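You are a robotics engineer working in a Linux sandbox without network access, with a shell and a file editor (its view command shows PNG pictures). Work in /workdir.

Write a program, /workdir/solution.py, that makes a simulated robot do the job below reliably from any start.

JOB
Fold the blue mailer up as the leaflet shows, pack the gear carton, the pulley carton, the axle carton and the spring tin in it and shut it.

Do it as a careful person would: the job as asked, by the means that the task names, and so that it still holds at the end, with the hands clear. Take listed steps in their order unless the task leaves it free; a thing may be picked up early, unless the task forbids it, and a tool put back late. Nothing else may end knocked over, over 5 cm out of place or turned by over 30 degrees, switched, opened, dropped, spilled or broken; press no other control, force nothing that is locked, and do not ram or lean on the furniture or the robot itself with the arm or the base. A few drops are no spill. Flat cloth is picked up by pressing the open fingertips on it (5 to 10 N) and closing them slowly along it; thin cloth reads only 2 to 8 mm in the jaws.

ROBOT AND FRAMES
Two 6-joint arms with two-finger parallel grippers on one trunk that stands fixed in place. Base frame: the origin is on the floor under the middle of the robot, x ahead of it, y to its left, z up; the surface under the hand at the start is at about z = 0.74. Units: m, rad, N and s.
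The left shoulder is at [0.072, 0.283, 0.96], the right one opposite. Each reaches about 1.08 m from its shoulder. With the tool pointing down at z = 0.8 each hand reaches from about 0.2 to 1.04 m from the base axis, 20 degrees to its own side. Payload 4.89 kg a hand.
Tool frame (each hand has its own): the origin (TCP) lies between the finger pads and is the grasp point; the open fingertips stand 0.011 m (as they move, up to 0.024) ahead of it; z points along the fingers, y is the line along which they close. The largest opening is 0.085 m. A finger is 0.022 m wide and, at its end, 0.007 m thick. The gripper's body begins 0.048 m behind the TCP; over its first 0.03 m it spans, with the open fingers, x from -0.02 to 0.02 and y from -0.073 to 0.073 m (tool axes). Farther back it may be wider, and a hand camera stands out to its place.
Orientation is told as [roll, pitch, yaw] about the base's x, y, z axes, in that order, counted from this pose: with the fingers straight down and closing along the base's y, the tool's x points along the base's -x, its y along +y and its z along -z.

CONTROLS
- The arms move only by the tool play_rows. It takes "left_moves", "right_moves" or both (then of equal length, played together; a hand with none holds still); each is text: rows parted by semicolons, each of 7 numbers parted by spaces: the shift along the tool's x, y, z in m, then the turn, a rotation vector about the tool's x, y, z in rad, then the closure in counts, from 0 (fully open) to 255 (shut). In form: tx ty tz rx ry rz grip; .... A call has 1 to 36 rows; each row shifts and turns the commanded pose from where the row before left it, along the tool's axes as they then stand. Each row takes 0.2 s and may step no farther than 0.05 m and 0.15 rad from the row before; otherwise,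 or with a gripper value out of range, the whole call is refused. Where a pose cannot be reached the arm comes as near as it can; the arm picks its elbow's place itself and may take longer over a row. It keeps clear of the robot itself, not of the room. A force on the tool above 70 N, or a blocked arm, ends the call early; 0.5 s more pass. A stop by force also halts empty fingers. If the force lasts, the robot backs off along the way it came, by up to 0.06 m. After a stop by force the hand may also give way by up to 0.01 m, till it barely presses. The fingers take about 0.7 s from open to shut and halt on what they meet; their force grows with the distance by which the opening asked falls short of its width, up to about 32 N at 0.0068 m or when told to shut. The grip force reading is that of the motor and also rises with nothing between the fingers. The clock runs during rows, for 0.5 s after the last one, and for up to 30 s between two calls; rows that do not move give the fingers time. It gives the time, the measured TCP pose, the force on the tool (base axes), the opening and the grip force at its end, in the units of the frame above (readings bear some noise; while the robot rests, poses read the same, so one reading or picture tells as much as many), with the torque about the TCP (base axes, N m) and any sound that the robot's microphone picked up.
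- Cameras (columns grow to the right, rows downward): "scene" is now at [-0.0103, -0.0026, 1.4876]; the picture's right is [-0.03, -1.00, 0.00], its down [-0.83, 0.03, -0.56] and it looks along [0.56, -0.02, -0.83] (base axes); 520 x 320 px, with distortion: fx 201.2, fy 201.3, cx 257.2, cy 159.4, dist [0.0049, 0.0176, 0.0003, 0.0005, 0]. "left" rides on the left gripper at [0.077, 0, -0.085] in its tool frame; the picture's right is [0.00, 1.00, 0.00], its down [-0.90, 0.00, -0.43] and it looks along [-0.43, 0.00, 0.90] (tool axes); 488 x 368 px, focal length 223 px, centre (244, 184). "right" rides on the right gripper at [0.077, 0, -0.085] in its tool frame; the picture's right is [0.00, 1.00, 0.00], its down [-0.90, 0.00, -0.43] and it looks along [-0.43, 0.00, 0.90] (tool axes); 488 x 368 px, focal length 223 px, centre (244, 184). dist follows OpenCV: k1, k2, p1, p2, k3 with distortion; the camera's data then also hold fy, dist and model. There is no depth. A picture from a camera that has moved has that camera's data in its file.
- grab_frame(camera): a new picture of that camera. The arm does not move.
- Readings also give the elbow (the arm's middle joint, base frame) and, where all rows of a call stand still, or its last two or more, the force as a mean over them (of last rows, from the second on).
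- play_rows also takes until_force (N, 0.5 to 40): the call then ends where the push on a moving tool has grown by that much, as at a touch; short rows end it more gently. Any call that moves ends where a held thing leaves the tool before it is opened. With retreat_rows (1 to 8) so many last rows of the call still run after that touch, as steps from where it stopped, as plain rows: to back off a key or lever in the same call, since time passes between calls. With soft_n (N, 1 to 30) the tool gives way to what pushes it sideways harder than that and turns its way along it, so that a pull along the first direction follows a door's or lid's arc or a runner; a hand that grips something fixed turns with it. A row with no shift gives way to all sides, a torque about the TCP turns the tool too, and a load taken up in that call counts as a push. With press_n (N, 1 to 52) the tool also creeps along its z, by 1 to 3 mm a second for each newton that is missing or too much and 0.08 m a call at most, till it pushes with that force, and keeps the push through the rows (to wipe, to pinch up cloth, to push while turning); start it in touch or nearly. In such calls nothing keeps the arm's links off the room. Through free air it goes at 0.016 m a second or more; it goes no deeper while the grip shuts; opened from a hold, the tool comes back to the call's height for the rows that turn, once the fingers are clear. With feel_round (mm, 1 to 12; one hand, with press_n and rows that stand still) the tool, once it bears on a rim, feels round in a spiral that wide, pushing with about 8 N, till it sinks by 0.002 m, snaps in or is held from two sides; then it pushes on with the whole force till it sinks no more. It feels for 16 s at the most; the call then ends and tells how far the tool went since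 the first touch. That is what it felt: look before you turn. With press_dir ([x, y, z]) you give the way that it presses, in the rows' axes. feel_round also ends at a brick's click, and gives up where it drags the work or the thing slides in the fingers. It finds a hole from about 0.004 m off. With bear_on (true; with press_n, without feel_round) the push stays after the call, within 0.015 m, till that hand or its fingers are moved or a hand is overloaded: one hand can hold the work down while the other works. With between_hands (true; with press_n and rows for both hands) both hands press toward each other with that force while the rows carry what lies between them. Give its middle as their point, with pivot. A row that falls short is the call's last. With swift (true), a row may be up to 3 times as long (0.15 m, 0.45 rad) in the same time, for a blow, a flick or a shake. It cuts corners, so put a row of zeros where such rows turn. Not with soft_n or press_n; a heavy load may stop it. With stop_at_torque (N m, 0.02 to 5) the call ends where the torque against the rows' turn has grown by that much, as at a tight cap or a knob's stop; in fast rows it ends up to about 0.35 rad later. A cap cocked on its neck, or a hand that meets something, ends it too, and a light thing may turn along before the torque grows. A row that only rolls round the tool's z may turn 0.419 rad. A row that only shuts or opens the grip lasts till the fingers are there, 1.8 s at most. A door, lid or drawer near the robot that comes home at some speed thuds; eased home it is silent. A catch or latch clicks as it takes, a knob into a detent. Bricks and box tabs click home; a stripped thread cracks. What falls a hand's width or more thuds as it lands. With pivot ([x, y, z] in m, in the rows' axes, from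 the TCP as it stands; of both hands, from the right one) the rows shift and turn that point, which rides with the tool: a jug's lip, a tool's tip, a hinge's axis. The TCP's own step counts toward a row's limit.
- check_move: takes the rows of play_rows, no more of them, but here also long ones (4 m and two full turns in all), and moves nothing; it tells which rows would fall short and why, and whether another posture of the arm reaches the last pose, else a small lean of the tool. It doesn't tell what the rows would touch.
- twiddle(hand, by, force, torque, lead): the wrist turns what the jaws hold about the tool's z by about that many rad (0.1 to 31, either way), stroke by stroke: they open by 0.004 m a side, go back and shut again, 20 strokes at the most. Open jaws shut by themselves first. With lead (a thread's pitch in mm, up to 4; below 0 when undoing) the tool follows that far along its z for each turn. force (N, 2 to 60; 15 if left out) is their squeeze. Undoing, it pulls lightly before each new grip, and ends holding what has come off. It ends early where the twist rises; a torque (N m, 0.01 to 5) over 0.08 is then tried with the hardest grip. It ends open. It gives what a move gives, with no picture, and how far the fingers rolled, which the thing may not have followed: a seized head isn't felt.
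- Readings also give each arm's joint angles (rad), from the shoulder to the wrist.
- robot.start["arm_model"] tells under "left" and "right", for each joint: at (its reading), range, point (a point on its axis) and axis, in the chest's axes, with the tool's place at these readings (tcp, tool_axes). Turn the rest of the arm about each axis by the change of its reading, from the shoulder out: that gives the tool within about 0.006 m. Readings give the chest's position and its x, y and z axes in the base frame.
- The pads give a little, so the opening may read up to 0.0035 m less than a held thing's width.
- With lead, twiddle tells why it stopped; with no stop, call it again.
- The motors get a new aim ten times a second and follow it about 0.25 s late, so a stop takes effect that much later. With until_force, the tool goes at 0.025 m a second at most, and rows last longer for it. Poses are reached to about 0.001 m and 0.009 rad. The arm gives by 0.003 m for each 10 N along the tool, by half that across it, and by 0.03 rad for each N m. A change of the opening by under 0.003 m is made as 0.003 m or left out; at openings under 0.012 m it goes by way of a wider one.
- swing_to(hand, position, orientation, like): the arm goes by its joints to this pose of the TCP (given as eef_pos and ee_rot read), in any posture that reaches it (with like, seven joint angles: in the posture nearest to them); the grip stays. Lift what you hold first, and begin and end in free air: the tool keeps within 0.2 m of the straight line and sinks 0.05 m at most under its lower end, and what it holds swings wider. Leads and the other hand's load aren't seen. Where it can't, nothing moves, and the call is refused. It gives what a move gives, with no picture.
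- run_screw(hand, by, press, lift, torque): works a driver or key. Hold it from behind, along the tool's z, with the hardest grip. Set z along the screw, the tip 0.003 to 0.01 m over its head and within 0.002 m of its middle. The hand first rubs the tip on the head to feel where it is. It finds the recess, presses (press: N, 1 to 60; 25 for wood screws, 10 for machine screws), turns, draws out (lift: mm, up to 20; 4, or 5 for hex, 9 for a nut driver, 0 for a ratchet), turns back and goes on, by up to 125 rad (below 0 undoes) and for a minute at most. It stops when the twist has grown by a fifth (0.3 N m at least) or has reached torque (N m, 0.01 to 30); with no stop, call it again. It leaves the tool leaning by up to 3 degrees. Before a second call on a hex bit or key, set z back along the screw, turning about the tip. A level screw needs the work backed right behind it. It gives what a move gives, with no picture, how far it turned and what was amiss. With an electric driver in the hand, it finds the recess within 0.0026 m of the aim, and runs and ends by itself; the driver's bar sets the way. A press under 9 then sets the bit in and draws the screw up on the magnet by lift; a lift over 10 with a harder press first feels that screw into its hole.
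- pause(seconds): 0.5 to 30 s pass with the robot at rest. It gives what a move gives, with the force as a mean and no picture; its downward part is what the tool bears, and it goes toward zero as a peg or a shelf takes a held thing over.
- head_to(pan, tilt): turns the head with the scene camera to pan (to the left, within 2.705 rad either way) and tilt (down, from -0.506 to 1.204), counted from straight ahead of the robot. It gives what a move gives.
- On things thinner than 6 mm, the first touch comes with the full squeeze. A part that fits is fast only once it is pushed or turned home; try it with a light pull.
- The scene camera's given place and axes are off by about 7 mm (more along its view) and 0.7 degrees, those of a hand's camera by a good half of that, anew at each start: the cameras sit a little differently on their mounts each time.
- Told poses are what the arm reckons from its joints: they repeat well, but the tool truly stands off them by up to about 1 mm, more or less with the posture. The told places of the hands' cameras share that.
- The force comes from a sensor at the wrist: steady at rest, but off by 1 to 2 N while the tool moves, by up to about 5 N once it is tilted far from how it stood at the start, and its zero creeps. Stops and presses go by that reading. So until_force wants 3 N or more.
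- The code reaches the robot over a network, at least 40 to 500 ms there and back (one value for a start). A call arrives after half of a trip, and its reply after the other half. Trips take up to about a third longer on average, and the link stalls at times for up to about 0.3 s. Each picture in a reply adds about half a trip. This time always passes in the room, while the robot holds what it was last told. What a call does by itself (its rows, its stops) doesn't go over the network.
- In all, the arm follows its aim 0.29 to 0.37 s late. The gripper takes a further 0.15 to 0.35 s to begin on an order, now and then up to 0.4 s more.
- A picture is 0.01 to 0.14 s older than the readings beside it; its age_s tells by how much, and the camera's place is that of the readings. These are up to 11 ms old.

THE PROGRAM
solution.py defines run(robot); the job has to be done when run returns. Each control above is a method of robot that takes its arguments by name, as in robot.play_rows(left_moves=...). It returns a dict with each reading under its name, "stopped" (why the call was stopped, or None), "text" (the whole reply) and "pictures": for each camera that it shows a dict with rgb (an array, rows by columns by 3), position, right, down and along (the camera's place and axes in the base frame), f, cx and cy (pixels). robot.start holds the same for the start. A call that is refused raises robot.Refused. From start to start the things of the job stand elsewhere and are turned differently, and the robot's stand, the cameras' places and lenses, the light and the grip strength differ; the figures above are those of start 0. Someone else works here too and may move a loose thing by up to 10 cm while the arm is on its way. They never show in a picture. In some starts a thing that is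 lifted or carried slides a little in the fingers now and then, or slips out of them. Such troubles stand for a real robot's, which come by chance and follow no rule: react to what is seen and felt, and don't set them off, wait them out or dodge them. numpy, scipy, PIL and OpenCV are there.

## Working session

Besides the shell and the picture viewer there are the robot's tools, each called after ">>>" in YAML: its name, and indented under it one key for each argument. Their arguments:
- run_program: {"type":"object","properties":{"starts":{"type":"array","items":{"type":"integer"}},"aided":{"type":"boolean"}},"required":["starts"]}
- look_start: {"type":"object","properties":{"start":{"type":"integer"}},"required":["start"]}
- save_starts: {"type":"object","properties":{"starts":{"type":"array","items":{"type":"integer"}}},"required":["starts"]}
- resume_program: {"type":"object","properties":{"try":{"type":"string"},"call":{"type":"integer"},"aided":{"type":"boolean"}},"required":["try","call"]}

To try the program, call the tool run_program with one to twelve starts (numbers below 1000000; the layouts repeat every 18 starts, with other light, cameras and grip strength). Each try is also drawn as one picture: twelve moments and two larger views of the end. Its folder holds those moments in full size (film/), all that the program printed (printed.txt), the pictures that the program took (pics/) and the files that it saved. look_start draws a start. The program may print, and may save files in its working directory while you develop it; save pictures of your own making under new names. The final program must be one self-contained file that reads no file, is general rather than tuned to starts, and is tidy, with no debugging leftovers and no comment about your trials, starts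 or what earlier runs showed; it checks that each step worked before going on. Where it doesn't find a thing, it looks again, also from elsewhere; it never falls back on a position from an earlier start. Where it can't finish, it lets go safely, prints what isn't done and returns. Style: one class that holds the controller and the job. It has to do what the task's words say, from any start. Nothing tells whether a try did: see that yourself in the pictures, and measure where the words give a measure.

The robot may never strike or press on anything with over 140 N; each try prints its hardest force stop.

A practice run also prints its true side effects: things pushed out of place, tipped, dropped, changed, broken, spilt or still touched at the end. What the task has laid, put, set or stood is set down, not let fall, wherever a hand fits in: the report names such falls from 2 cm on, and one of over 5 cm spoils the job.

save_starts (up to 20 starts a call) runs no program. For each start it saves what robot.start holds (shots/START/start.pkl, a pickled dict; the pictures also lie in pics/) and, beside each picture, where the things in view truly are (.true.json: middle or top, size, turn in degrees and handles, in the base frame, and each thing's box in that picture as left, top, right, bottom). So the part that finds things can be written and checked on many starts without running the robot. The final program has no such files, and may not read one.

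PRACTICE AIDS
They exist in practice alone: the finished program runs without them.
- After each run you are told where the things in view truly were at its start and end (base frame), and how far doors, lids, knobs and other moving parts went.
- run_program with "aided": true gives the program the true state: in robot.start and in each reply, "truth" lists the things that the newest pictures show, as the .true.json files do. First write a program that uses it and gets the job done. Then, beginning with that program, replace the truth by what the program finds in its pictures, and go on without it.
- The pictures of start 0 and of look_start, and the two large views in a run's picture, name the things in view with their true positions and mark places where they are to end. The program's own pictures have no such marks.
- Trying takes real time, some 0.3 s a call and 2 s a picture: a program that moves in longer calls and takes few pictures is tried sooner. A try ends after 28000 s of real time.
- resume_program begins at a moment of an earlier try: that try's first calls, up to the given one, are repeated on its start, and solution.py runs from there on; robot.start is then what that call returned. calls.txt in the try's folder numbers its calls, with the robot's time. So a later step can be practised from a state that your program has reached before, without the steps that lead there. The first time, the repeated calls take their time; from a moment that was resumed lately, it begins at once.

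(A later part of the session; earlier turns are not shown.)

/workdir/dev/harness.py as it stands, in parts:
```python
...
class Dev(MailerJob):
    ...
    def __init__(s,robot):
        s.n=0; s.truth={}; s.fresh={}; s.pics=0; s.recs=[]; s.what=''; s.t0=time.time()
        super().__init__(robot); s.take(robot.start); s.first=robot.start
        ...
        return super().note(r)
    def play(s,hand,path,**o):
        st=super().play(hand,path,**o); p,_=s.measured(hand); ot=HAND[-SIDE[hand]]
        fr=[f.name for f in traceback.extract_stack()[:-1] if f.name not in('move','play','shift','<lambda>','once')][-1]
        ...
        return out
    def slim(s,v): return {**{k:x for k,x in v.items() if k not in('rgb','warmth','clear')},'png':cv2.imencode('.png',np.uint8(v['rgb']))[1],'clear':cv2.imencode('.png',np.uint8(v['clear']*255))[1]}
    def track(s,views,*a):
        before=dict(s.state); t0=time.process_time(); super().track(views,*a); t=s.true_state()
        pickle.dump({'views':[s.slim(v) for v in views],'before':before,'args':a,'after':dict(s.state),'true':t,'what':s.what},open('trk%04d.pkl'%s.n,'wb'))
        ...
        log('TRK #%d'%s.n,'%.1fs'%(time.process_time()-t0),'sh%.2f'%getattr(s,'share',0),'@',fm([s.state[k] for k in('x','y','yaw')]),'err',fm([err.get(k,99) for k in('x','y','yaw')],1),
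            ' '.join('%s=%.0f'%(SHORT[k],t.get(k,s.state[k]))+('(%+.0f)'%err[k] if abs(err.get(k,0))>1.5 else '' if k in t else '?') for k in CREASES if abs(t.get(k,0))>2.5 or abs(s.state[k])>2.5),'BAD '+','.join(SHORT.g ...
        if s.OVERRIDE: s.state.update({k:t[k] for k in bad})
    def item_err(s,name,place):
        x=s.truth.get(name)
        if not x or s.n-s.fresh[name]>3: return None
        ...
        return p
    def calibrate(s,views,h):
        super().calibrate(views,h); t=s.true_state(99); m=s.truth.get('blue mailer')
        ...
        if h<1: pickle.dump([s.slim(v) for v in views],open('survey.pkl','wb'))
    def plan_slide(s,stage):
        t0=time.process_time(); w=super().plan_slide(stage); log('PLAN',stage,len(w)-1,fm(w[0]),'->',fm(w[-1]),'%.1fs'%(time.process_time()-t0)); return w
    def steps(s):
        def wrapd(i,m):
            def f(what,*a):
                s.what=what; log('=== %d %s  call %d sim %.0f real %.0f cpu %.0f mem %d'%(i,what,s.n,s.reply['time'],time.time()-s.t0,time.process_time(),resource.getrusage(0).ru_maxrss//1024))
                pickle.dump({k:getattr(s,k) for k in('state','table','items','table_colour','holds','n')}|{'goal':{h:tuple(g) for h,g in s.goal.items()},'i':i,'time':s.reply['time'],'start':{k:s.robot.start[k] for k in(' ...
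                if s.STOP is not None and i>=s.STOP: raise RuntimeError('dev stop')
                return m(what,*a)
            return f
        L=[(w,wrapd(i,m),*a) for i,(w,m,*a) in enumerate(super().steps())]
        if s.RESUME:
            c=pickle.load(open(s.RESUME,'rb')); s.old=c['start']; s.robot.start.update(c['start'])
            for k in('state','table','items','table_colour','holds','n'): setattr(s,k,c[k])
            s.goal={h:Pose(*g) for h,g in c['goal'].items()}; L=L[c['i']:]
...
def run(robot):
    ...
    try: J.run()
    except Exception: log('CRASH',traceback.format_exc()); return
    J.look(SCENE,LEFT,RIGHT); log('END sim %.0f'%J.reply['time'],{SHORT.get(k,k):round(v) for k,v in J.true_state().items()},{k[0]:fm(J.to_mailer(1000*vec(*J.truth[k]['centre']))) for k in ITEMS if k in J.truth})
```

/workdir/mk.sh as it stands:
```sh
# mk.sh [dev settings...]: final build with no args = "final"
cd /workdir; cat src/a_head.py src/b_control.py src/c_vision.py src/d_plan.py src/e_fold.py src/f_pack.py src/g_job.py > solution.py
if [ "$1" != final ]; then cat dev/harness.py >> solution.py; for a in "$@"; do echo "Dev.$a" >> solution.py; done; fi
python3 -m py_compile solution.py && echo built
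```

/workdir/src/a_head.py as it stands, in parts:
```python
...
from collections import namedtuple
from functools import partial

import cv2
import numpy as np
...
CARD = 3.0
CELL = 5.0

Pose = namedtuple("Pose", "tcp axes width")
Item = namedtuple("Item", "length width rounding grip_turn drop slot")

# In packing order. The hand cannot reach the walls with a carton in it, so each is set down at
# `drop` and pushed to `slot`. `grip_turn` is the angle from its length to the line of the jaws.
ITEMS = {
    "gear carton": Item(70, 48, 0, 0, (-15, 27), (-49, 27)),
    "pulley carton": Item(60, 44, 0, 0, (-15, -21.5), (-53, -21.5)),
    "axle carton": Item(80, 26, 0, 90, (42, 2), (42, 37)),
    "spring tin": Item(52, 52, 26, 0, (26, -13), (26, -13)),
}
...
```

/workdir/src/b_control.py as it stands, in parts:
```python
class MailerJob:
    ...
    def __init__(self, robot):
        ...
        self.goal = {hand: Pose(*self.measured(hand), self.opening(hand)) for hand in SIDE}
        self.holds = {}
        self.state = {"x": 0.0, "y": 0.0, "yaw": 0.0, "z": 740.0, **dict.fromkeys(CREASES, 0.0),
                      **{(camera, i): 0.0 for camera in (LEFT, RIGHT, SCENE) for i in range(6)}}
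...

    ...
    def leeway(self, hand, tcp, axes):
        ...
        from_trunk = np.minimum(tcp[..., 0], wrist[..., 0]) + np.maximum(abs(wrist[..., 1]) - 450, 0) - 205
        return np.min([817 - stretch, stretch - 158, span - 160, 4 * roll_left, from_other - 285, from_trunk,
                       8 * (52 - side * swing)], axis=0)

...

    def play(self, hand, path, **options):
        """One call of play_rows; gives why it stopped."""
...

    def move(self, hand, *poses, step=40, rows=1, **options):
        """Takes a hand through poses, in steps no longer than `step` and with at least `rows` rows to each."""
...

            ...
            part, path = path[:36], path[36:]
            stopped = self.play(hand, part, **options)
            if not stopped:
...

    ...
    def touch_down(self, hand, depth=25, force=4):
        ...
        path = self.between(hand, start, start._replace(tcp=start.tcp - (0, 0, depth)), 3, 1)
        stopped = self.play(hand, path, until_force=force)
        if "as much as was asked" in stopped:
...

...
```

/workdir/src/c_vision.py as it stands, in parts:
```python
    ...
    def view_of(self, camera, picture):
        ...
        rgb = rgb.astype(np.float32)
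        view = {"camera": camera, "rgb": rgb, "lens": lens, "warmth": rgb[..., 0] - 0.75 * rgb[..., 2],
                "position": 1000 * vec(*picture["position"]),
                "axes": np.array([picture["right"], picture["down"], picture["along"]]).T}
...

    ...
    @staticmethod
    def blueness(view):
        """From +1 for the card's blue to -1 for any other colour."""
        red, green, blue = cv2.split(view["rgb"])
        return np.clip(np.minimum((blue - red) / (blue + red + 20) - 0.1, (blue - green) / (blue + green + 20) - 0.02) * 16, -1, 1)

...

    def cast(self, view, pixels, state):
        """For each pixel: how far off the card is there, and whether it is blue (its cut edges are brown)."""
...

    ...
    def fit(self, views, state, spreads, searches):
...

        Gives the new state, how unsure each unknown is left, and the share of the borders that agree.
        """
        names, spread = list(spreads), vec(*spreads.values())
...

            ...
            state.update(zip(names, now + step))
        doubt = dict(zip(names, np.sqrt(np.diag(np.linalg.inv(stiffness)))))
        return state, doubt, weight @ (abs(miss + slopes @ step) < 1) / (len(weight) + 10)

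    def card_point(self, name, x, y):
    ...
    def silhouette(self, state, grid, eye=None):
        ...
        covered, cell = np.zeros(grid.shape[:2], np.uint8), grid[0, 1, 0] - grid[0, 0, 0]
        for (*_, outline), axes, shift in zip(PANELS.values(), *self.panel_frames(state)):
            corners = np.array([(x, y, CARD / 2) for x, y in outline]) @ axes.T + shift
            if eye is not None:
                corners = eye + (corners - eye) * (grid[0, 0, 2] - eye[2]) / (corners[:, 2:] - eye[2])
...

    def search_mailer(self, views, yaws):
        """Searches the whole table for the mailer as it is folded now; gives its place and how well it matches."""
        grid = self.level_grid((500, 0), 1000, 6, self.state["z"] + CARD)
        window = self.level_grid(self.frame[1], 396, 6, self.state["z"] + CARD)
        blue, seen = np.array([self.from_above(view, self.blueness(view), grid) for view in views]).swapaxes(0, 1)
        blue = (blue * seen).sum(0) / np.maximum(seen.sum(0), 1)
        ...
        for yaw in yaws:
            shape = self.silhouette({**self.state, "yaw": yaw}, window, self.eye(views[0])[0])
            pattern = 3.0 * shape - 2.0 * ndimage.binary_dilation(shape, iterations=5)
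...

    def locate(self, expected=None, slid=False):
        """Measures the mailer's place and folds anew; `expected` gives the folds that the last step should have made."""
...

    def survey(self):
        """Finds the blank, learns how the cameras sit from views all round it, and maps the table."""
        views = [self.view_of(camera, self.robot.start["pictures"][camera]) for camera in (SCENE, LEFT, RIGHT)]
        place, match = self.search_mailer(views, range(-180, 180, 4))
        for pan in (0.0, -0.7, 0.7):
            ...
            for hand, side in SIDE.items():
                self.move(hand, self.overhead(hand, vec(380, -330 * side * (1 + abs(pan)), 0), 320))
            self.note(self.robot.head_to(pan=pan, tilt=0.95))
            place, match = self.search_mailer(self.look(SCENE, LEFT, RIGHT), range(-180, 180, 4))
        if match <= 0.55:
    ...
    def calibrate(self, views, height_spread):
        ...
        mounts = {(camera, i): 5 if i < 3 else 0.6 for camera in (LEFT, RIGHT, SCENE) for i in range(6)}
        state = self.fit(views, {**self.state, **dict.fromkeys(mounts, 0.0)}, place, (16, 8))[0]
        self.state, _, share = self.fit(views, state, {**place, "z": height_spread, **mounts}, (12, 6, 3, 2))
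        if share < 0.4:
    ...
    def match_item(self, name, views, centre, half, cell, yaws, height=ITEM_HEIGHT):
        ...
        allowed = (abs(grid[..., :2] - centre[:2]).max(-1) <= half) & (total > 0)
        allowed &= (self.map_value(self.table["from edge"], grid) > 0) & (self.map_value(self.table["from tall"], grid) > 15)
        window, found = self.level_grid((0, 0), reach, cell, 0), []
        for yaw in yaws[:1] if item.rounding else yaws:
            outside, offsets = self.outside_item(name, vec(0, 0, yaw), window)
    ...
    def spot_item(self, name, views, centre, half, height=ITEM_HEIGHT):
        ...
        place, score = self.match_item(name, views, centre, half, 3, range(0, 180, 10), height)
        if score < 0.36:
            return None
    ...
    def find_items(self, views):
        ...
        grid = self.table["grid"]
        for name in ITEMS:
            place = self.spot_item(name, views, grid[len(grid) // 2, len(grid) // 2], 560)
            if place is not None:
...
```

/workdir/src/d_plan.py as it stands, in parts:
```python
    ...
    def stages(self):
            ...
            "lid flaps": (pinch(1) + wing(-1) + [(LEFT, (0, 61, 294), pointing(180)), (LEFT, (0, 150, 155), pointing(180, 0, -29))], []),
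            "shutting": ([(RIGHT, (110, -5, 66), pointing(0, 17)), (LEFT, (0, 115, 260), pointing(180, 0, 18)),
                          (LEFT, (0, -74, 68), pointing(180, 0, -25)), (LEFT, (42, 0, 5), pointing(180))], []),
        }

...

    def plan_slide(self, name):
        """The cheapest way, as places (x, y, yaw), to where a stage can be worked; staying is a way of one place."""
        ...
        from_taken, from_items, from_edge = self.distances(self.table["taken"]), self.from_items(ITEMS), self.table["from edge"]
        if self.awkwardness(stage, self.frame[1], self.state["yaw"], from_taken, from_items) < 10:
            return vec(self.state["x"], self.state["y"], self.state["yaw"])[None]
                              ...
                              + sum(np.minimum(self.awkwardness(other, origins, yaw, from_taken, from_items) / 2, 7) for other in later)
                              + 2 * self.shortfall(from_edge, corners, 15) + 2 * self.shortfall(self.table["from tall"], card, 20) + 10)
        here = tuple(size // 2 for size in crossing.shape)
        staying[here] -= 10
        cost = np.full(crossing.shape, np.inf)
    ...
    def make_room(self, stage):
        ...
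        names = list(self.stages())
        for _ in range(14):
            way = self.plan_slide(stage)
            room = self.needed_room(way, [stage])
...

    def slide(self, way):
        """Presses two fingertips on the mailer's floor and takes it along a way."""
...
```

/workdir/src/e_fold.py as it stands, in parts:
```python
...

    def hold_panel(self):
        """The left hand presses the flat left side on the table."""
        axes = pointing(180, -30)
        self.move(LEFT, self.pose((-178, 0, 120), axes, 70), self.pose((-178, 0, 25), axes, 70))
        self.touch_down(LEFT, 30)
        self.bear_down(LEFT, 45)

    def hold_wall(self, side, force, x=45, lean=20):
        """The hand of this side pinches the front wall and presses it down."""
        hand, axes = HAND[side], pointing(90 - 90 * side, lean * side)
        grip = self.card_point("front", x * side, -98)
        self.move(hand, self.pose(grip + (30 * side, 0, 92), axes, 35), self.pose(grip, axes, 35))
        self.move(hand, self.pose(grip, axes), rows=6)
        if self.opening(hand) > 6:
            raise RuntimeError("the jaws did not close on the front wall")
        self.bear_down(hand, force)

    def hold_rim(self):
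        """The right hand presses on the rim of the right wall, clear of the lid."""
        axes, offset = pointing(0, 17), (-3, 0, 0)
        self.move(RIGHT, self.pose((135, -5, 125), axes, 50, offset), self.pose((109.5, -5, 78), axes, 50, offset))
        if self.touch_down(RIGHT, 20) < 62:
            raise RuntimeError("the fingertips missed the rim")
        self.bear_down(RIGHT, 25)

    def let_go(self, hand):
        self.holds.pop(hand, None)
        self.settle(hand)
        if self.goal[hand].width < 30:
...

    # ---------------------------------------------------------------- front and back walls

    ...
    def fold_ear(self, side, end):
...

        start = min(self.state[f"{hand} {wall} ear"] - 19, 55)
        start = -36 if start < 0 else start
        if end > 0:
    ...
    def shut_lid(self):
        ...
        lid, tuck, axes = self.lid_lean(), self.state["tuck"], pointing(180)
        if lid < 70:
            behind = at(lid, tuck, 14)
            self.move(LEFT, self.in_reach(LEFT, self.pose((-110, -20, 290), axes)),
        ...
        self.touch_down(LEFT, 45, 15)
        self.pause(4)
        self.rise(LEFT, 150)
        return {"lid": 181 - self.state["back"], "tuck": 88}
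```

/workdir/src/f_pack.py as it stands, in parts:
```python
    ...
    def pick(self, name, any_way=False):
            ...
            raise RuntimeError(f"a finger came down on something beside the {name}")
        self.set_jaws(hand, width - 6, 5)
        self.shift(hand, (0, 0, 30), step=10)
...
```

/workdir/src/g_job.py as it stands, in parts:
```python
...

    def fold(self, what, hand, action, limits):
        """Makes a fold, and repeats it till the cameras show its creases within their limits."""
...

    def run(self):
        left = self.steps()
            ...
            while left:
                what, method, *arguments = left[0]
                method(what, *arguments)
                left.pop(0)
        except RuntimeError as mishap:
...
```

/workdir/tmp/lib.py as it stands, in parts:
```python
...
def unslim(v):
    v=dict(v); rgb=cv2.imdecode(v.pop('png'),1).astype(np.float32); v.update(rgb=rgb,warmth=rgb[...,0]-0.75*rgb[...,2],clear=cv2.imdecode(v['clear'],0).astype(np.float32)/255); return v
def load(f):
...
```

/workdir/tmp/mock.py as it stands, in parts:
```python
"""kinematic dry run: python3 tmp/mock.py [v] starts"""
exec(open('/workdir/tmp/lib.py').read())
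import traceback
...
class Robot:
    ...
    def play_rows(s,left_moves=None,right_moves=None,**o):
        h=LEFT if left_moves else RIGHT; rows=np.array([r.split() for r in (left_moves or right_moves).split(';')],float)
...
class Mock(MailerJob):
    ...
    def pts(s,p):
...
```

```bash
cd /workdir && cp -r src tmp/src_036 && python3 - <<'EOF'
def sub(p,*pairs):
    s=open(p).read()
    for a,b in zip(pairs[::2],pairs[1::2]):
        assert s.count(a)==1,(p,s.count(a),a)
        s=s.replace(a,b)
    open(p,'w').write(s)
def between(p,start,end,new):
    s=open(p).read(); i=s.index(start); j=s.index(end,i) if end else len(s)
    open(p,'w').write(s[:i]+new+s[j:])
open('tmp/ed.py','w').write('''def sub(p,*pairs):
    p='/workdir/'+p; s=open(p).read()
    for a,b in zip(pairs[::2],pairs[1::2]):
        assert s.count(a)==1,(p,s.count(a),a)
        s=s.replace(a,b)
    open(p,'w').write(s)
def between(p,start,end,new):
    p='/workdir/'+p; s=open(p).read(); assert s.count(start)==1,(start,s.count(start)); i=s.index(start); j=s.index(end,i) if end else len(s)
    open(p,'w').write(s[:i]+new+s[j:])
''')
sub('src/a_head.py',"from functools import partial\n","from functools import partial\nfrom itertools import permutations\n")
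sub('src/b_control.py',
"        self.holds = {}\n","        self.holds, self.stage, self.expected = {}, None, {}\n",
'''        return np.min([817 - stretch, stretch - 158, span - 160, 4 * roll_left, from_other - 285, from_trunk,
                       8 * (52 - side * swing)], axis=0)''',
'''        return np.min([817 - stretch, stretch - 158, span - 160, 4 * roll_left, from_other - 285 - 0.2 * (z - 100), from_trunk], axis=0)''',
"            stopped = self.play(hand, part, **options)","            stopped = self.play({hand: part}, **options)",
"        stopped = self.play(hand, path, until_force=force)","        stopped = self.play({hand: path}, until_force=force)")
between('src/b_control.py',"    def play(self","    def move(self",'''    def row(self, hand, pose):
        """The row of play_rows that takes a hand on to a pose."""
        last, self.goal[hand] = self.goal[hand], pose
        change = np.r_[(pose.tcp - last.tcp) @ last.axes / 1000, Rotation.from_matrix(last.axes.T @ pose.axes).as_rotvec()]
        closure = np.interp(pose.width, [0, 2.7, 8, 12.6, 18, 31.3, 45.1, 58.5, 72.2, 85.3], [255, 245, 230, 215, 200, 160, 120, 80, 40, 0])
        return " ".join(f"{value:.6f}" for value in change) + f" {round(float(closure))}"

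    def play(self, paths, **options):
        """One call of play_rows, with a path for one hand or for both; gives why it stopped."""
        moves = {hand + "_moves": ";".join(self.row(hand, pose) for pose in path) for hand, path in paths.items()}
        try:
            reply = self.note(self.robot.play_rows(**moves, **options))
        except self.robot.Refused as refusal:
            for hand in paths:
                self.settle(hand)
            raise RuntimeError(f"a move was refused: {refusal}") from refusal
        return reply["stopped"] or ("out of reach" if "out of reach" in reply["text"] else "")

''')
# ---- vision
sub('src/c_vision.py',
'''        Gives the new state, how unsure each unknown is left, and the share of the borders that agree.
''','''        Gives the new state, the share of the borders that agree, and a score for comparing it with other fits.
''',
'''        doubt = dict(zip(names, np.sqrt(np.diag(np.linalg.inv(stiffness)))))
        return state, doubt, weight @ (abs(miss + slopes @ step) < 1) / (len(weight) + 10)
''','''        agreed = (weight / (1 + ((miss + slopes @ step) / 1.2) ** 2)).sum()
        return Fit(state, agreed / (len(weight) + 10), agreed - 0.15 * len(weight) + sum(self.blue_area(view, state) for view in views) / 160)

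    def blue_area(self, view, state):
        """The area of the model that the picture shows blue, less what it does not; far pictures count less."""
        covered = np.zeros(view["clear"].shape, np.uint8)
        for corners in self.panel_corners(state):
            pixels = self.project(view, corners, state)
            if (pixels > -1000).all():
                cv2.fillConvexPoly(covered, np.int32(pixels * 16), 1, shift=4)
        distance = np.linalg.norm(view["position"] - self.frame[1])
        return (covered * view["clear"] * view["blue"]).sum() * distance * min(distance, 350) / view["lens"][0, 0] ** 2
''',
'''        for (*_, outline), axes, shift in zip(PANELS.values(), *self.panel_frames(state)):
            corners = np.array([(x, y, CARD / 2) for x, y in outline]) @ axes.T + shift
            if eye is not None:''','''        for corners in self.panel_corners(state):
            if eye is not None:''',
'''    def cast(self, view, pixels, state):''','''    def panel_corners(self, state):
        return [np.array([(x, y, CARD / 2) for x, y in outline]) @ axes.T + shift
                for (*_, outline), axes, shift in zip(PANELS.values(), *self.panel_frames(state))]

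    def cast(self, view, pixels, state):''',
'''"warmth": rgb[..., 0] - 0.75 * rgb[..., 2],
''','''"warmth": rgb[..., 0] - 0.75 * rgb[..., 2], "blue": self.blueness(rgb),
''',
'''    def blueness(view):''','''    def blueness(rgb):''',
'''cv2.split(view["rgb"])
        return np.clip(np.minimum((blue''','''cv2.split(rgb)
        return np.clip(np.minimum((blue''',
"self.from_above(view, self.blueness(view), grid)",'self.from_above(view, view["blue"], grid)',
"place, (16, 8))[0]","place, (16, 8)).state",
"        self.state, _, share = self.fit(views, state, {**place","        self.state, share, _ = self.fit(views, state, {**place",
'''        allowed &= (self.map_value(self.table["from edge"], grid) > 0) & (self.map_value(self.table["from tall"], grid) > 15)
''','''        allowed &= (self.map_value(self.table["from edge"], grid) > 0) & (self.map_value(self.table["from tall"], grid) > 15)
        allowed &= self.map_value(self.from_items(set(ITEMS) - {name}), grid) > 0
''',
"        if score < 0.36:","        if score < (0.36 if half > 150 else 0.25):",
"        for name in ITEMS:\n            place = self.spot_item(name, views, grid[","        for name in sorted(ITEMS, key=\"pulley carton\".__eq__):\n            place = self.spot_item(name, views, grid[")
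sub('src/a_head.py','Item = namedtuple','Fit = namedtuple("Fit", "state share score")\nItem = namedtuple')
between('src/c_vision.py',"    def locate(self","    def survey(self",'''    def locate(self):
        """Measures the mailer's place and folds anew, if need be from elsewhere; gives the pictures."""
        for _ in range(2):
            free = [hand for hand in SIDE if hand not in self.holds]
            for hand in free:
                self.settle(hand)
            views = self.look(SCENE, LEFT, RIGHT)
            if self.track(views):
                return views
            for hand in free:
                self.park(hand)
        raise RuntimeError("the mailer was lost from sight")

    def track(self, views):
        """Fits the model, allowing for a step that fell short of what was expected and for a mailer that was moved."""
        spreads = {"x": 8, "y": 8, "yaw": 3, **{name: 8 if name in self.expected else 2.5 for name in CREASES}}
        guesses = [{**self.state, **{name: value + short * (self.state[name] - value) for name, value in self.expected.items()}}
                   for short in np.linspace(0, 1, 7 if self.expected else 1)]
        fits = [self.fit(views, guess, spreads, (8, 5, 3, 2)) for guess in guesses]
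        best = max(fits, key=lambda fit: fit.score + 2 * (fit is fits[0]))
        if best.share < 0.4:
            places = [{}, self.search_mailer(views[:1], best.state, best.state["yaw"] + np.arange(-60, 61, 4))[0]]
            fits = [self.fit(views, {**best.state, **place}, spreads, (20, 14, 9, 6, 3, 2)) for place in places]
            best = max([best, *fits], key=lambda fit: fit.score + 5 * (fit is best))
        if best.share < 0.22:
            return False
        packed = {name: self.item_place(name) for name in self.items if self.in_mailer(name)}
        turned, self.state, self.expected = best.state["yaw"] - self.state["yaw"], best.state, {}
        for name, place in packed.items():
            self.items[name] = vec(*self.to_base(place)[:2], self.items[name][2] + turned)
        return True

''')
sub('src/c_vision.py',
'''    def search_mailer(self, views, yaws):
        """Searches the whole table for the mailer as it is folded now;''','''    def search_mailer(self, views, state, yaws):
        """Searches the whole table for the mailer, folded as in a state;''',
'''self.level_grid(self.frame[1], 396, 6,''','''self.level_grid((state["x"], state["y"]), 396, 6,''',
'''self.silhouette({**self.state, "yaw": yaw}, window''','''self.silhouette({**state, "yaw": yaw}, window''',
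"self.search_mailer(views, range","self.search_mailer(views, self.state, range",
"self.search_mailer(self.look(SCENE, LEFT, RIGHT), range","self.search_mailer(self.look(SCENE, LEFT, RIGHT), self.state, range")
# ---- fold: expectations first
import re
s=open('src/e_fold.py').read()
parts=re.split(r'(?=\n    def |\n    @static|\n    # ----)',s); out=[]
for p in parts:
    m=re.search(r'\n        return (\{.*\})\n',p)
    if m:
        p=p.replace(m[0],'\n')
        k=p.index('\n        self.move(')
        p=p[:k]+'\n        self.expected = '+m[1]+p[k:]
    out.append(p)
open('src/e_fold.py','w').write(''.join(out))
EOF
grep -n -B2 -A1 'self.expected' src/e_fold.py | cut -c1-170
```

```text
52-
53-        edge = self.card_point("left wing", x, 229.5)
54:        self.expected = {"back": 67, "lid": 16}
55-        self.move(RIGHT, self.in_reach(RIGHT, self.pose((x + 40, 120, max(150, edge[2] + 130)), pointing(0))))
--
89-
90-        start = self.state["front"]
91:        self.expected = {"front": 90, "left front ear": -23, "right front ear": -23}
92-        self.move(RIGHT, self.pose((x, -135, 120), axes, 0, offset))
--
119-            return self.in_reach(RIGHT, self.pose((x, y, z), pointing(0, 0, lean)))
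120-
121:        self.expected = {"back": 91, "lid": 13, "front": 88, "left back ear": -17, "right back ear": -17}
122-        self.move(RIGHT, self.pose((100, -60, 290), pointing(0)), above(20, 285, 0), above(150, 270, 0), above(150, 150, 25),
--
137-
138-        back, lid = self.state["back"], self.state["lid"]
139:        self.expected = {"back": 87, "lid": 0}
140-        self.move(RIGHT, self.pose((160, -30, 280), pointing(0), 70), at(back, lid, 70, up=190), at(back, lid, 70, up=71))
--
174-        if end > 0:
175-            self.move(hand, self.in_reach(hand, self.pose((235 * side, 105 if start < 0 else 0, 200), pointing(90 - 90 * side, 20 * side))))
176:        self.expected = {f"{hand} {wall} ear": 89}
177-        self.move(hand, at(start, 100), at(start))
--
194-
195-        height = self.card_point(f"{hand} inner wall", 238.5 * side, 0)[2]
196:        self.expected = {f"{hand} outer wall": 89.6, f"{hand} rim": 92, f"{hand} inner wall": 87}
197-        self.move(hand, at((255, 130)))
--
254-
255-        start = self.state[f"{hand} wing"]
256:        self.expected = {f"{hand} wing": 92.5}
257-        self.move(hand, self.in_reach(hand, self.pose((225 * side, 50, 220), pointing(-90 - 45 * side, 20 * side), 60)))
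--
279-
280-        lid, tuck = self.lid_lean(), self.state["tuck"]
281:        self.expected = {"lid": 58.6 - self.state["back"], "tuck": 50.6}
282-        self.move(LEFT, self.in_reach(LEFT, self.pose((-170, -40, 300), pointing(200), 70)), at(lid, tuck, 0, 70, 110), at(lid, tuck, 0, 70, 40))
--
308-            self.move(LEFT, *[at(angle, max(fold, tuck), press) for angle, fold, press in path if angle > lid], step=6)
309-            self.move(LEFT, at(76, 104, 0), at(76, 104, 12), step=4)
310:        self.expected = {"lid": 181 - self.state["back"], "tuck": 88}
311-        self.move(LEFT, self.pose((0, -75, 125), axes), self.pose((0, -45, 125), axes), self.pose((0, -45, 105), axes))
```

```bash
cd /workdir && grep -h 'bear_down' runs/036_start2[08]/log.txt | cut -c1-120; python3 - <<'EOF'
exec(open('tmp/ed.py').read())
sub('src/e_fold.py',
'''        self.expected = {f"{hand} {wall} ear": 89}
''','',
'''        start = min(self.state[f"{hand} {wall} ear"] - 19, 55)
''','''        self.expected = {f"{hand} {wall} ear": 89}
        start = min(self.state[f"{hand} {wall} ear"] - 19, 55)
''',
'''        self.expected = {"lid": 181 - self.state["back"], "tuck": 88}
''','',
'''        if lid < 70:
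''','''        self.expected = {"lid": 181 - self.state["back"], "tuck": 88}
        if lid < 70:
''')
between('src/e_fold.py',"    def hold_panel(self","    def hold_rim(self",'''    def hold_panel(self):
        """The left hand presses the flat left side on the table."""
        axes = pointing(180, -30)
        self.move(LEFT, self.pose((-178, 0, 120), axes, 70), self.pose((-178, 0, 25), axes, 70))
        if self.touch_down(LEFT, 30) > 14:
            raise RuntimeError("the fingertips came down on something")
        self.bear_down(LEFT, 45)

    def wall_grip(self, side, x=45, lean=20):
        """Where and how the hand of this side pinches the front wall."""
        return self.card_point("front", x * side, -98), pointing(90 - 90 * side, lean * side)

    def pinch_wall(self, side, *where):
        hand, (grip, axes) = HAND[side], self.wall_grip(side, *where)
        self.move(hand, self.pose(grip + (30 * side, 0, 92), axes, 35))
        self.move(hand, self.pose(grip, axes, 35), step=25)
        self.move(hand, self.pose(grip, axes), rows=6)
        if self.opening(hand) > 6:
            raise RuntimeError("the jaws did not close on the front wall")

    def hold_wall(self, side, force, *where):
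        """The hand of this side pinches the front wall and presses it down."""
        self.pinch_wall(side, *where)
        self.bear_down(HAND[side], force)
        if self.tip(HAND[side])[2] < 22:
            raise RuntimeError("the front wall is not in the jaws")

''')
sub('src/d_plan.py',
'''    def plan_slide(self, name):''','''    def plan_slide(self, name, reluctance):''',
"from_taken, from_items) < 10:","from_taken, from_items) < reluctance:",
"card, 20) + 10)","card, 20))","staying[here] -= 10","staying[here] -= reluctance",
"        for _ in range(14):\n            way = self.plan_slide(stage)","        for count in range(14):\n            way = self.plan_slide(stage, 10 + 1.5 * count)")
between('src/d_plan.py',"    def slide(self",None,'''    def ride(self, pose, way):
        """The poses of a hand that rides with the mailer along a way."""
        origin, turns = self.frame[1], [turn(z=yaw - self.state["yaw"]) for yaw in way[:, 2]]
        return [Pose(vec(*place[:2], origin[2]) + turned @ (pose.tcp - origin), turned @ pose.axes, pose.width)
                for place, turned in zip(way, turns)]

    def ease(self, hand, path):
        """The least room that a hand has along a path, within its range and from tall things."""
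        return min(min(self.leeway(hand, tcp, axes), self.map_value(self.table["from tall"], tcp) - 55) for tcp, axes, _ in path)

    def slide(self, way):
        """Takes the mailer along a way of places (x, y, yaw)."""
        way = ndimage.zoom(np.vstack([way[:1], (way[:-2] + way[1:-1] + way[2:]) / 3, way[-1:]]), (2, 1), order=1)
        self.expected = dict(zip(("x", "y", "yaw"), way[-1]))
        if self.state["front"] > 70:
            self.drag_by_wall(way)
        else:
            self.drag_flat(np.vstack([way, 2 * way[-1] - way[-2]]))
        self.locate()

    def drag_by_wall(self, way):
        hand = max(SIDE, key=lambda hand: self.ease(hand, self.ride(self.pose(*self.wall_grip(SIDE[hand])), way)))
        self.perch(hand)
        self.pinch_wall(SIDE[hand])
        self.move(hand, *self.ride(self.goal[hand], way))
        self.set_jaws(hand, 30)
        self.rise(hand, 150)

    def drag_flat(self, way):
        """Presses the fingertips of both hands on the card, far apart so that it also follows their turn."""
        def stroke(hand, spot):
            middle = self.ride(self.pose((*spot, 0), np.eye(3)), way)[len(way) // 2].tcp
            axes = pointing(heading(self.shoulder(hand) - middle) - way[len(way) // 2, 2])
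            down = [self.pose((*spot, height), axes) for height in (28, 18, 9, 2, -4, -4)]
            along = self.ride(down[-1], way)
            return down + along + [along[-1]._replace(tcp=along[-1].tcp + (0, 0, up)) for up in (0, 0, 15, 50, 90, 130, 170)]

        def merit(paths):
            abreast = min(left.tcp[1] - right.tcp[1] for left, right in zip(paths[LEFT], paths[RIGHT]))
            return min(*(self.ease(hand, path) for hand, path in paths.items()), 40) + abreast / 8

        spots = [(-190, 0), (190, 0)] + [(0, -95), (0, 205)] * (self.state["back"] < 10)
        paths = max(({LEFT: stroke(LEFT, a), RIGHT: stroke(RIGHT, b)} for a, b in permutations(spots, 2)
                     if np.hypot(*np.subtract(a, b)) > 260), key=merit)
        for hand, (first, *_) in paths.items():
            self.move(hand, self.in_reach(hand, first._replace(tcp=first.tcp + (0, 0, 270))), first._replace(tcp=first.tcp + (0, 0, 90)), first)
        stopped = self.play(paths)
        if stopped:
            raise RuntimeError(f"the hands did not get through: {stopped}")
''')
between('src/g_job.py',"    def fold(self","    def run(self",'''    def take_hold(self, stage):
        """Lets go, makes room for a stage, and takes hold of the mailer as the stage needs it."""
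        self.stage = None
        for hand in list(self.holds):
            self.let_go(hand)
        self.locate()
        self.make_room(stage)
        for hand in SIDE:
            self.perch(hand)
        self.locate()
        before = self.frame[1]
        {"walls": self.hold_panel, "right ears": partial(self.hold_wall, -1, 18), "left side": partial(self.hold_wall, 1, 18),
         "right side": partial(self.hold_wall, -1, 30), "lid flaps": partial(self.hold_wall, 1, 30, 32, 15),
         "packing": lambda: None, "shutting": self.hold_rim}[stage]()
        self.locate()
        if np.linalg.norm(self.frame[1] - before) > 8:
            raise RuntimeError("the mailer has moved")
        self.stage = stage

    def fold(self, stage, hand, action, limits):
        """Makes a fold unless the cameras show its creases within their limits, and checks it."""
        def done():
            return all(low <= self.state[name] <= high for name, (low, high) in limits.items())

        if self.stage != stage and not done():
            self.take_hold(stage)
        if done():
            return
        for holder, force in list(self.holds.items()):
            if self.force(holder)[2] < 0.4 * force:
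                self.bear_down(holder, force)
        action()
        self.perch(hand)
        self.locate()
        if not done():
            raise RuntimeError("the fold did not stay")

    def steps(self):
        """The job, as (what, method, its arguments)."""
        def ears(side, stage):
            return [(f"folding the {HAND[side]} {wall} ear", self.fold, stage, HAND[side], partial(self.fold_ear, side, end),
                     {f"{HAND[side]} {wall} ear": (75, 115)}) for end, wall in ((1, "back"), (-1, "front"))]

        def wall(side, stage):
            return (f"rolling the {HAND[side]} wall", self.fold, stage, HAND[side], partial(self.roll_side, side),
                    {f"{HAND[side]} outer wall": (84, 96)})

        def wing(side, stage):
            return (f"folding the {HAND[side]} wing", self.fold, stage, HAND[side], partial(self.fold_wing, side),
                    {f"{HAND[side]} wing": (83, 110)})

        shut = (self.fold, "shutting", LEFT, self.shut_lid, {"lid": (85, 100)})
        return [
            ("finding the blank", self.survey),
            ("lifting the back wall", self.fold, "walls", RIGHT, self.lift_back, {"back": (50, 110)}),
            ("raising the front wall", self.fold, "walls", RIGHT, self.raise_front, {"front": (80, 105)}),
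            ("squaring the back wall", self.fold, "walls", RIGHT, self.press_back, {"back": (82, 105)}),
            ("straightening the lid", self.fold, "walls", RIGHT, self.straighten_lid, {"lid": (-15, 6)}),
            *ears(1, "right ears"), *ears(-1, "left side"), wall(-1, "left side"), wall(1, "right side"),
            wing(1, "right side"), wing(-1, "lid flaps"),
            ("creasing the tuck flap", self.fold, "lid flaps", LEFT, self.crease_tuck, {"tuck": (35, 90)}),
            *[(f"packing the {name}", self.pack, name) for name in ITEMS],
            ("checking the contents", self.check_contents),
            ("shutting the lid", *shut), ("letting go", self.let_go_and_look), ("keeping the lid shut", *shut),
        ]

''')
EOF
cat src/g_job.py | head -30
```

```text
#93 bear_down L -177.9 1.7 7.3 e 0.9 1.8 -3.1 F 3 -5 40 w76 o 1 1 -1 
#167 bear_down L -44.7 -64.3 36.6 e 0.1 -0.2 -1.4 F -3 -3 17 w3 o 1 1 -1 
#201 bear_down R 45.1 -61.4 37.1 e 0.2 1.2 -0.9 F 1 -3 18 w3 o 1 -0 0 
#273 bear_down L -44.4 -61.8 36.4 e 0.2 0.3 -1.8 F -3 -3 27 w3 o 1 0 -1 
#343 bear_down R 30.9 -61.2 36.4 e -0.9 1.0 -1.6 F 0 -5 27 w3 o 2 -1 0 
#170 bear_down L -178.1 0.2 7.0 e 1.0 0.2 -3.3 F -0 -4 40 w77 o -1 -0 -1 
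#245 bear_down L -45.1 -61.3 37.7 e -0.2 1.3 -0.3 F -4 -2 18 w3 o -1 0 -1 
#279 bear_down R 44.1 -60.4 37.7 e -0.9 1.4 -0.3 F -5 -4 19 w3 o 0 1 0 
#349 bear_down L -44.7 -62.8 37.3 e 0.2 -0.7 -0.7 F -4 -3 28 w3 o -1 -0 -1 
#434 bear_down R 32.2 -61.6 36.4 e 0.3 0.4 -1.6 F -4 -6 30 w3 o 0 1 1 
    # ---------------------------------------------------------------- the job

    def retreat(self):
        """Frees each hand that is not holding the mailer, and takes it up."""
        for hand in SIDE:
            if hand not in self.holds:
                self.settle(hand)
                self.set_jaws(hand, min(self.opening(hand) + 12, 85))
                if self.tip(hand)[2] < 150:
                    self.shift(hand, self.frame[0].T @ self.goal[hand].axes[:, 2] * -70)
                self.rise(hand, 200)

    def attempt(self, what, step, tries=4):
        """Runs a step, and after a mishap backs off and runs it again."""
        for _ in range(tries):
            try:
                return step()
            except RuntimeError as mishap:
                print(f"{what}: {mishap}")
                self.retreat()
        raise RuntimeError(f"{what} did not work")

    def take_hold(self, stage):
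        """Lets go, makes room for a stage, and takes hold of the mailer as the stage needs it."""
        self.stage = None
        for hand in list(self.holds):
            self.let_go(hand)
        self.locate()
        self.make_room(stage)
        for hand in SIDE:
```

```bash
cd /workdir && python3 - <<'EOF'
exec(open('tmp/ed.py').read())
between('src/g_job.py',"    def attempt(self","    def take_hold(self",'''    def recover(self):
        """After a mishap: lets go, and looks at the mailer and the items anew."""
        self.retreat()
        if not self.table:
            return
        self.let_go()
        for hand in SIDE:
            self.perch(hand)
        self.locate()
        for hand in SIDE:
            self.park(hand)
        views = self.look(SCENE, LEFT, RIGHT)
        for name in ITEMS:
            if not self.in_mailer(name):
                self.see_item(name, views, 160)

    def attempt(self, what, step, *arguments):
        for count in range(TRIES):
            try:
                if count:
                    self.recover()
                return step(*arguments)
            except RuntimeError as mishap:
                print(f"Mishap in {what}: {mishap}.")
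        raise RuntimeError(f"{what} did not work")

''')
sub('src/g_job.py','''        self.stage = None
        for hand in list(self.holds):
            self.let_go(hand)
        self.locate()
        self.make_room''','''        self.let_go()
        self.locate()
        self.make_room''',
'''        shut = (self.fold, "shutting", LEFT, self.shut_lid, {"lid": (85, 100)})
''','',
'''("shutting the lid", *shut), ("letting go", self.let_go_and_look), ("keeping the lid shut", *shut),''','''("shutting the lid", self.fold, "shutting", LEFT, self.shut_lid, {"lid": (85, 100)}),''',
'''                what, method, *arguments = left[0]
                method(what, *arguments)
''','''                self.attempt(*left[0])
''')
sub('src/a_head.py','CELL = 5.0\n','CELL = 5.0\nTRIES = 6\n',
'"length width rounding grip_turn drop slot"','"length width rounding grip_turn drop nudge slot"',
'''so each is set down at
# `drop` and pushed to `slot`. `grip_turn` is the angle from its length to the line of the jaws.''','''so each is set down at
# `drop`, slid by `nudge` toward the lid, let go and pushed to `slot`. `grip_turn` is the angle from
# its length to the line of the jaws.''',
"(-15, 27), (-49, 27)","(-15, 12), 15, (-49, 27)","(-15, -21.5), (-53, -21.5)","(-15, -28), 6.5, (-53, -21.5)",
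"(42, 2), (42, 37)","(42, 2), 0, (42, 37)","(26, -13), (26, -13)","(26, -13), 0, (26, -13)")
between('src/e_fold.py',"    def let_go(self","    # ---------------------------------------------------------------- front and back",'''    def let_go(self):
        self.stage = None
        while self.holds:
            hand, _ = self.holds.popitem()
            self.settle(hand)
            if self.goal[hand].width < 30:
                self.set_jaws(hand, 30)
            self.rise(hand, 150)
            self.perch(hand)

''')
sub('src/e_fold.py','''        self.pause(4)
        self.rise(LEFT, 150)
''','''        self.pause(4)
        self.rise(LEFT, 150)
        self.let_go()
''')
sub('src/d_plan.py','''        return {
            "walls":''','''        shutting = [(RIGHT, (110, -5, 66), pointing(0, 17)), (LEFT, (0, 115, 260), pointing(180, 0, 18)),
                    (LEFT, (0, -74, 68), pointing(180, 0, -25))]
        return {
            "walls":''',
'''            "shutting": ([(RIGHT, (110, -5, 66), pointing(0, 17)), (LEFT, (0, 115, 260), pointing(180, 0, 18)),
                          (LEFT, (0, -74, 68), pointing(180, 0, -25)), (LEFT, (42, 0, 5), pointing(180))], []),
''','''            "packing": (shutting + [(LEFT, (42, 0, 5), pointing(180)), (LEFT, (26, -13, 105), pointing(-90))], []),
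            "shutting": (shutting, []),
''')
between('src/f_pack.py',"        self.set_jaws(hand, width - 6, 5)",None,'''        self.set_jaws(hand, 0, 6)
        if not 12 < self.opening(hand) < width + 3:
            raise RuntimeError(f"the jaws did not close on the {name}")
        return hand, width

    def carry(self, hand, name, width, stops, nudge=0.0):
        """Takes the held item through stops (point of the mailer frame, azimuth) and sets it down; failing that, takes it back."""
        trail = [self.goal[hand]._replace(tcp=self.goal[hand].tcp + (0, 0, 20))]
        try:
            self.move(hand, trail[0], step=10)
            for point, azimuth in stops:
                self.move(hand, self.pose(point, pointing(azimuth), width)._replace(width=0), step=30 if point[2] > 40 else 14)
                if self.opening(hand) < 12:
                    raise RuntimeError(f"the {name} slipped out of the jaws")
                trail.append(self.goal[hand])
            if self.touch_down(hand, 30) > 19:
                raise RuntimeError(f"the {name} came down on something")
            self.shift(hand, (0, nudge, 0.3), step=5)
        except RuntimeError:
            if self.opening(hand) > 12:
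                self.move(hand, *reversed(trail), step=20)
                self.touch_down(hand)
                self.release(hand, name, width)
            raise
        self.release(hand, name, width)

    def release(self, hand, name, width):
        self.items[name] = vec(*self.goal[hand].tcp[:2], heading(self.goal[hand].axes[:, 1]) + 90 * (width < ITEMS[name].length))
        self.set_jaws(hand, width + 7, 5)
        self.shift(hand, (0, 0, 90))

    def set_aside(self, name, from_work):
        """Puts an item on a free spot of the table nearby; `from_work` maps the distance from what must stay free."""
        hand, width = self.pick(name, any_way=True)
        grid, axes = self.table["grid"], self.goal[hand].axes
        room = np.min([from_work, self.from_items(set(ITEMS) - {name}) - 8, self.distances(self.table["taken"]) - 8,
                       self.table["from edge"] + 12, self.table["from tall"] - 30]
                      + [45 + self.leeway(hand, grid + (0, 0, up), axes) for up in (25, 175)], axis=0)
        score = np.minimum(room, 64) - np.linalg.norm(grid[..., :2] - self.items[name][:2], axis=-1) / 25
        spot, azimuth = self.to_mailer(grid.reshape(-1, 3)[score.argmax()]), heading(axes[:, 0]) - self.state["yaw"]
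        height = (0, 0, 45 if self.state["back"] < 30 else 100)
        self.carry(hand, name, width, [(point, azimuth) for point in (self.item_place(name) + height, spot + height, spot + (0, 0, 20))])
        self.see_item(name, self.look(hand), 30)
        self.park(hand)

    def look_inside(self):
        """Measures the mailer and what lies in it from above; gives the items that it shows."""
        self.move(LEFT, self.pose((0, -15, 135), pointing(-90), 70))
        views = [view for view in self.locate() if view["camera"] == LEFT]
        return [name for name in ITEMS if self.in_mailer(name) and self.see_item(name, views, 35)]

    def push_item(self, name):
        """Pushes an item along the mailer's floor toward its slot, with the shut fingertips."""
        axes, slot, place = pointing(-90), vec(*ITEMS[name].slot, 0), self.item_place(name)
        direction = np.sign(slot - place) * (abs(slot - place) == abs(slot - place).max())
        behind = place - np.arange(70)[:, None] * direction
        reach = (self.outside_item(name, self.items[name], self.to_base(behind))[0] < 0).sum() + abs(direction) @ (5.5, 11, 0)
        start, end = (np.clip(point, (-50, -36, 0), (52, 32, 0)) + (0, 0, 8)
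                      for point in (place - (reach + 9) * direction, place + ((slot - place) @ direction - reach) * direction))
        self.move(LEFT, self.pose((*start[:2], 90), axes), rows=5)
        self.move(LEFT, self.pose((*start[:2], 32), axes), step=20)
        if self.touch_down(LEFT, 24) < 12:
            self.move(LEFT, self.pose(end, axes), step=6)
            self.shift(LEFT, -6 * direction)
            self.items[name][:2] += (self.frame[0] @ direction)[:2] * ((slot - place) @ direction)
        self.rise(LEFT, 90)

    def lay_in(self, name):
        item = ITEMS[name]
        if name in self.items and self.grips(name)[0][0] < 2:
            self.set_aside(name, self.needed_room(vec(self.state["x"], self.state["y"], self.state["yaw"])[None], []) - 50)
        hand, width = self.pick(name)
        start, (x, y) = self.item_place(name), item.drop
        points = [(190 * np.sign(start[0]), -15, 105)] * bool(start[1] > -70) + [(x, min(y, -15), 105), (x, y, 95), (x, y, 26)]
        self.carry(hand, name, width, [(start + (0, 0, 105), heading(self.goal[hand].axes[:, 0]) - self.state["yaw"]),
                                       *[(point, SIDE[hand] * item.grip_turn - 90) for point in points]], item.nudge)
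        if hand == RIGHT:
            self.perch(RIGHT)
            self.perch(LEFT)

    def pack(self, name):
        """Lays an item in the mailer and pushes it to its slot."""
        if self.stage != "packing":
            self.take_hold("packing")
        if not self.in_mailer(name):
            self.lay_in(name)
        for pushes_left in (3, 2, 1, 0):
            if name not in self.look_inside():
                self.perch(LEFT)
                self.search_item(name)
                raise RuntimeError(f"the {name} is not where it was laid")
            if not pushes_left or abs(self.item_place(name)[:2] - ITEMS[name].slot).max() < 7:
                break
            self.push_item(name)
        self.perch(LEFT)

    def check_contents(self):
        """Packs anew whatever the mailer does not show in its slot."""
        seen = self.look_inside()
        self.perch(LEFT)
        for name, item in ITEMS.items():
            if name not in seen or abs(self.item_place(name)[:2] - item.slot).max() > 10:
                self.pack(name)
''')
sub('dev/harness.py',
'''    def play(s,hand,path,**o):
        st=super().play(hand,path,**o); p,_''','''    def play(s,paths,**o):
        st=super().play(paths,**o); hand=list(paths)[0]; p,_''',
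'''    def track(s,views,*a):
        before=dict(s.state); t0=time.process_time(); super().track(views,*a); t=s.true_state()''','''    def fit(s,*a):
        f=super().fit(*a); s.fits.append(f); return f
    def track(s,views):
        before=dict(s.state); a=(dict(s.expected),); s.fits=[]; t0=time.process_time(); ok=super().track(views); t=s.true_state(); s.share=max(f.share for f in s.fits)''',
"if bad else '')\n","if bad else '','' if ok else 'LOST')\n",
"        if s.OVERRIDE: s.state.update({k:t[k] for k in bad})\n","        if s.OVERRIDE: s.state.update({k:t[k] for k in bad})\n        return ok\n",
"s.n=0; s.truth={};","s.n=0; s.fits=[]; s.truth={};",
'''    def plan_slide(s,stage):
        t0=time.process_time(); w=super().plan_slide(stage);''','''    def plan_slide(s,stage,r):
        t0=time.process_time(); w=super().plan_slide(stage,r);''',
'''        def wrapd(i,m):
            def f(what,*a):
                s.what''','''        def wrapd(i,what,m):
            def f(*a):
                if s.what==what: log('=== again'); return m(*a)
                s.what''',
"for k in('state','table','items','table_colour','holds','n')}","for k in('state','table','items','table_colour','holds','n','stage','expected')}",
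"for k in('state','table','items','table_colour','holds','n'): setattr","for k in('state','table','items','table_colour','holds','n','stage','expected'): setattr",
"raise RuntimeError('dev stop')\n                return m(what,*a)","raise KeyboardInterrupt\n                return m(*a)",
"wrapd(i,m),*a)","wrapd(i,w,m),*a)",
"    except Exception: log('CRASH'","    except KeyboardInterrupt: pass\n    except Exception: log('CRASH'",
"if k not in('rgb','warmth','clear')}","if k not in('rgb','warmth','clear','blue')}",
"    def calibrate(s,views,h):","""    def release(s,hand,name,width):
        if s.truth:
            s.look(hand); x=s.truth.get(name)
            if x: log('HELD',name,fm((1000*vec(*x['centre'])-s.measured(hand)[0])@s.frame[0],1),'tilt',x['tilt'])
        super().release(hand,name,width)
    def calibrate(s,views,h):""")
sub('tmp/lib.py',"v.update(rgb=rgb,","v.update(rgb=rgb,blue=MailerJob.blueness(rgb),")
sub('tmp/mock.py',
"        h=LEFT if left_moves","        assert not(left_moves and right_moves) or left_moves.count(';')==right_moves.count(';')\n        h=LEFT if left_moves",
"    def play(s,h,path,**o):\n","    def play(s,paths,**o):\n        for h,path in paths.items(): s.check(h,path)\n        r=super().play(paths,**o); s.at.update({h:p[-1] for h,p in paths.items()}); return r\n    def check(s,h,path):\n",
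"('move','play','shift','<lambda>','touch_down')","('move','play','check','shift','<lambda>','touch_down')",
"        r=super().play(h,path,**o); s.at[h]=path[-1]; return r\n","",
"'slide':4.8,","","'set_down':7","'carry':7",
"('pick','carry','set_down','push_item')","('pick','carry','release','push_item')",
"    def opening(s,h): return s.at[h].width if","    def opening(s,h): return 40 if traceback.extract_stack()[-2].name in('carry',) else 20 if traceback.extract_stack()[-2].name=='pick' else s.at[h].width if",
"    def track(s,views,expected,*a): s.state.update(expected or {})","    def fit(s,views,state,*a): return Fit(state,1,0)",
"    def check_grip(s,*a): pass\n","",
"        def w(m):\n            def f(what,*a):","        def w(what,m):\n            def f(*a):","try: m(what,*a)","try: m(*a)","(what,w(m),*a)","(what,w(what,m),*a)",
"    def slide(s,w):","    def drag_flat(s,w):\n        super().drag_flat(w); s.ev.append('at'+str([np.round(s.to_mailer(s.goal[h].tcp)[:2],-1) for h in SIDE]).replace('array','').replace('[','').replace(']','').replace(' ','').replace('.',''))\n    def slide(s,w):")
EOF
time sh tmp/mk.sh
```

```text
built
start 18
   lifting the back wall aside-g48 aside-p187 aside-a57 slide8(511,-33,-90) at(-260,-50),(120,-100)    
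   rolling the right wall slide3(521,-23,-75)
start 19
   finding the blank [survey:611 l leeway -8]
   lifting the back wall aside-s41 slide8(379,-452,-137) at(-200,130),(80,150)  
   folding the right back ear slide6(429,-452,-107) [fold_ear:1100 r taken 0]
   folding the left wing aside-a114 aside-s95 slide8(429,-372,-107) slide8(439,-292,-97) slide8(519,-212,-57)  
   packing the axle carton aside-a83 
start 20
   lifting the back wall aside-g51 aside-a164 slide8(473,-159,-67) at(-190,10),(170,160) slide1(483,-149,-62) at(-200,-0),(180,40)   
start 21
   lifting the back wall aside-g39 slide8(609,-158,-17) at(50,120),(-150,-100) slide8(569,-158,-57) at(90,140),(100,-140)   
start 22
   lifting the back wall aside-a44 aside-s33 slide8(343,-144,-103) at(-200,110),(80,130) slide8(393,-64,-143) at(-240,160),(40,190)   [land:273 r tall 5] [land:274 r tall 5] [lift_back:984 r tall 5] 
   folding the right back ear slide8(413,-94,-103) slide2(433,-104,-93)
start 23
   lifting the back wall aside-g166 aside-p463 aside-a39 aside-s457 slide8(633,-81,-87) at(-220,60),(80,-170) slide8(553,-1,-127) at(-230,50),(50,-210)     
   folding the left back ear slide8(563,-31,-87)
   rolling the right wall slide3(583,-1,-77)
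start 24
   lifting the back wall aside-g51 aside-a83 aside-s89 slide8(548,-72,-77) at(-200,110),(80,-140) slide3(518,-42,-92) at(-220,30),(140,-80)    
   rolling the right wall slide3(538,-32,-77)
start 25
   lifting the back wall aside-g81 aside-p158 aside-a228 slide8(390,-117,-111) at(-260,40),(10,130)    
   folding the right back ear slide4(430,-107,-91)
start 26
   lifting the back wall aside-a123 aside-s379 slide8(370,-57,-117) at(-260,-30),(-50,150) slide6(380,2,-137) at(-240,50),(10,170)   [land:273 r tall 5] [land:274 r tall 5] [lift_back:984 r tall 5] 
   straightening the lid [straighten_lid:1062 r leeway 2]
   folding the right back ear slide5(430,-17,-112)
start 27
   lifting the back wall aside-a54 aside-s36 slide8(530,-55,-89) at(-270,70),(70,-100)   
   rolling the right wall slide3(540,-45,-74)
start 28
   lifting the back wall slide5(536,-147,-67) at(-200,0),(170,-110) 
start 29
   lifting the back wall slide8(631,-72,-79) at(-140,130),(140,-130) slide8(591,-62,-119) at(-160,90),(120,-170) [lift_back:991 r leeway 3] 
   rolling the right wall slide8(591,-62,-79) slide2(591,-42,-69)
real	2m14.444s
user	4m1.463s
sys	0m1.268s
```

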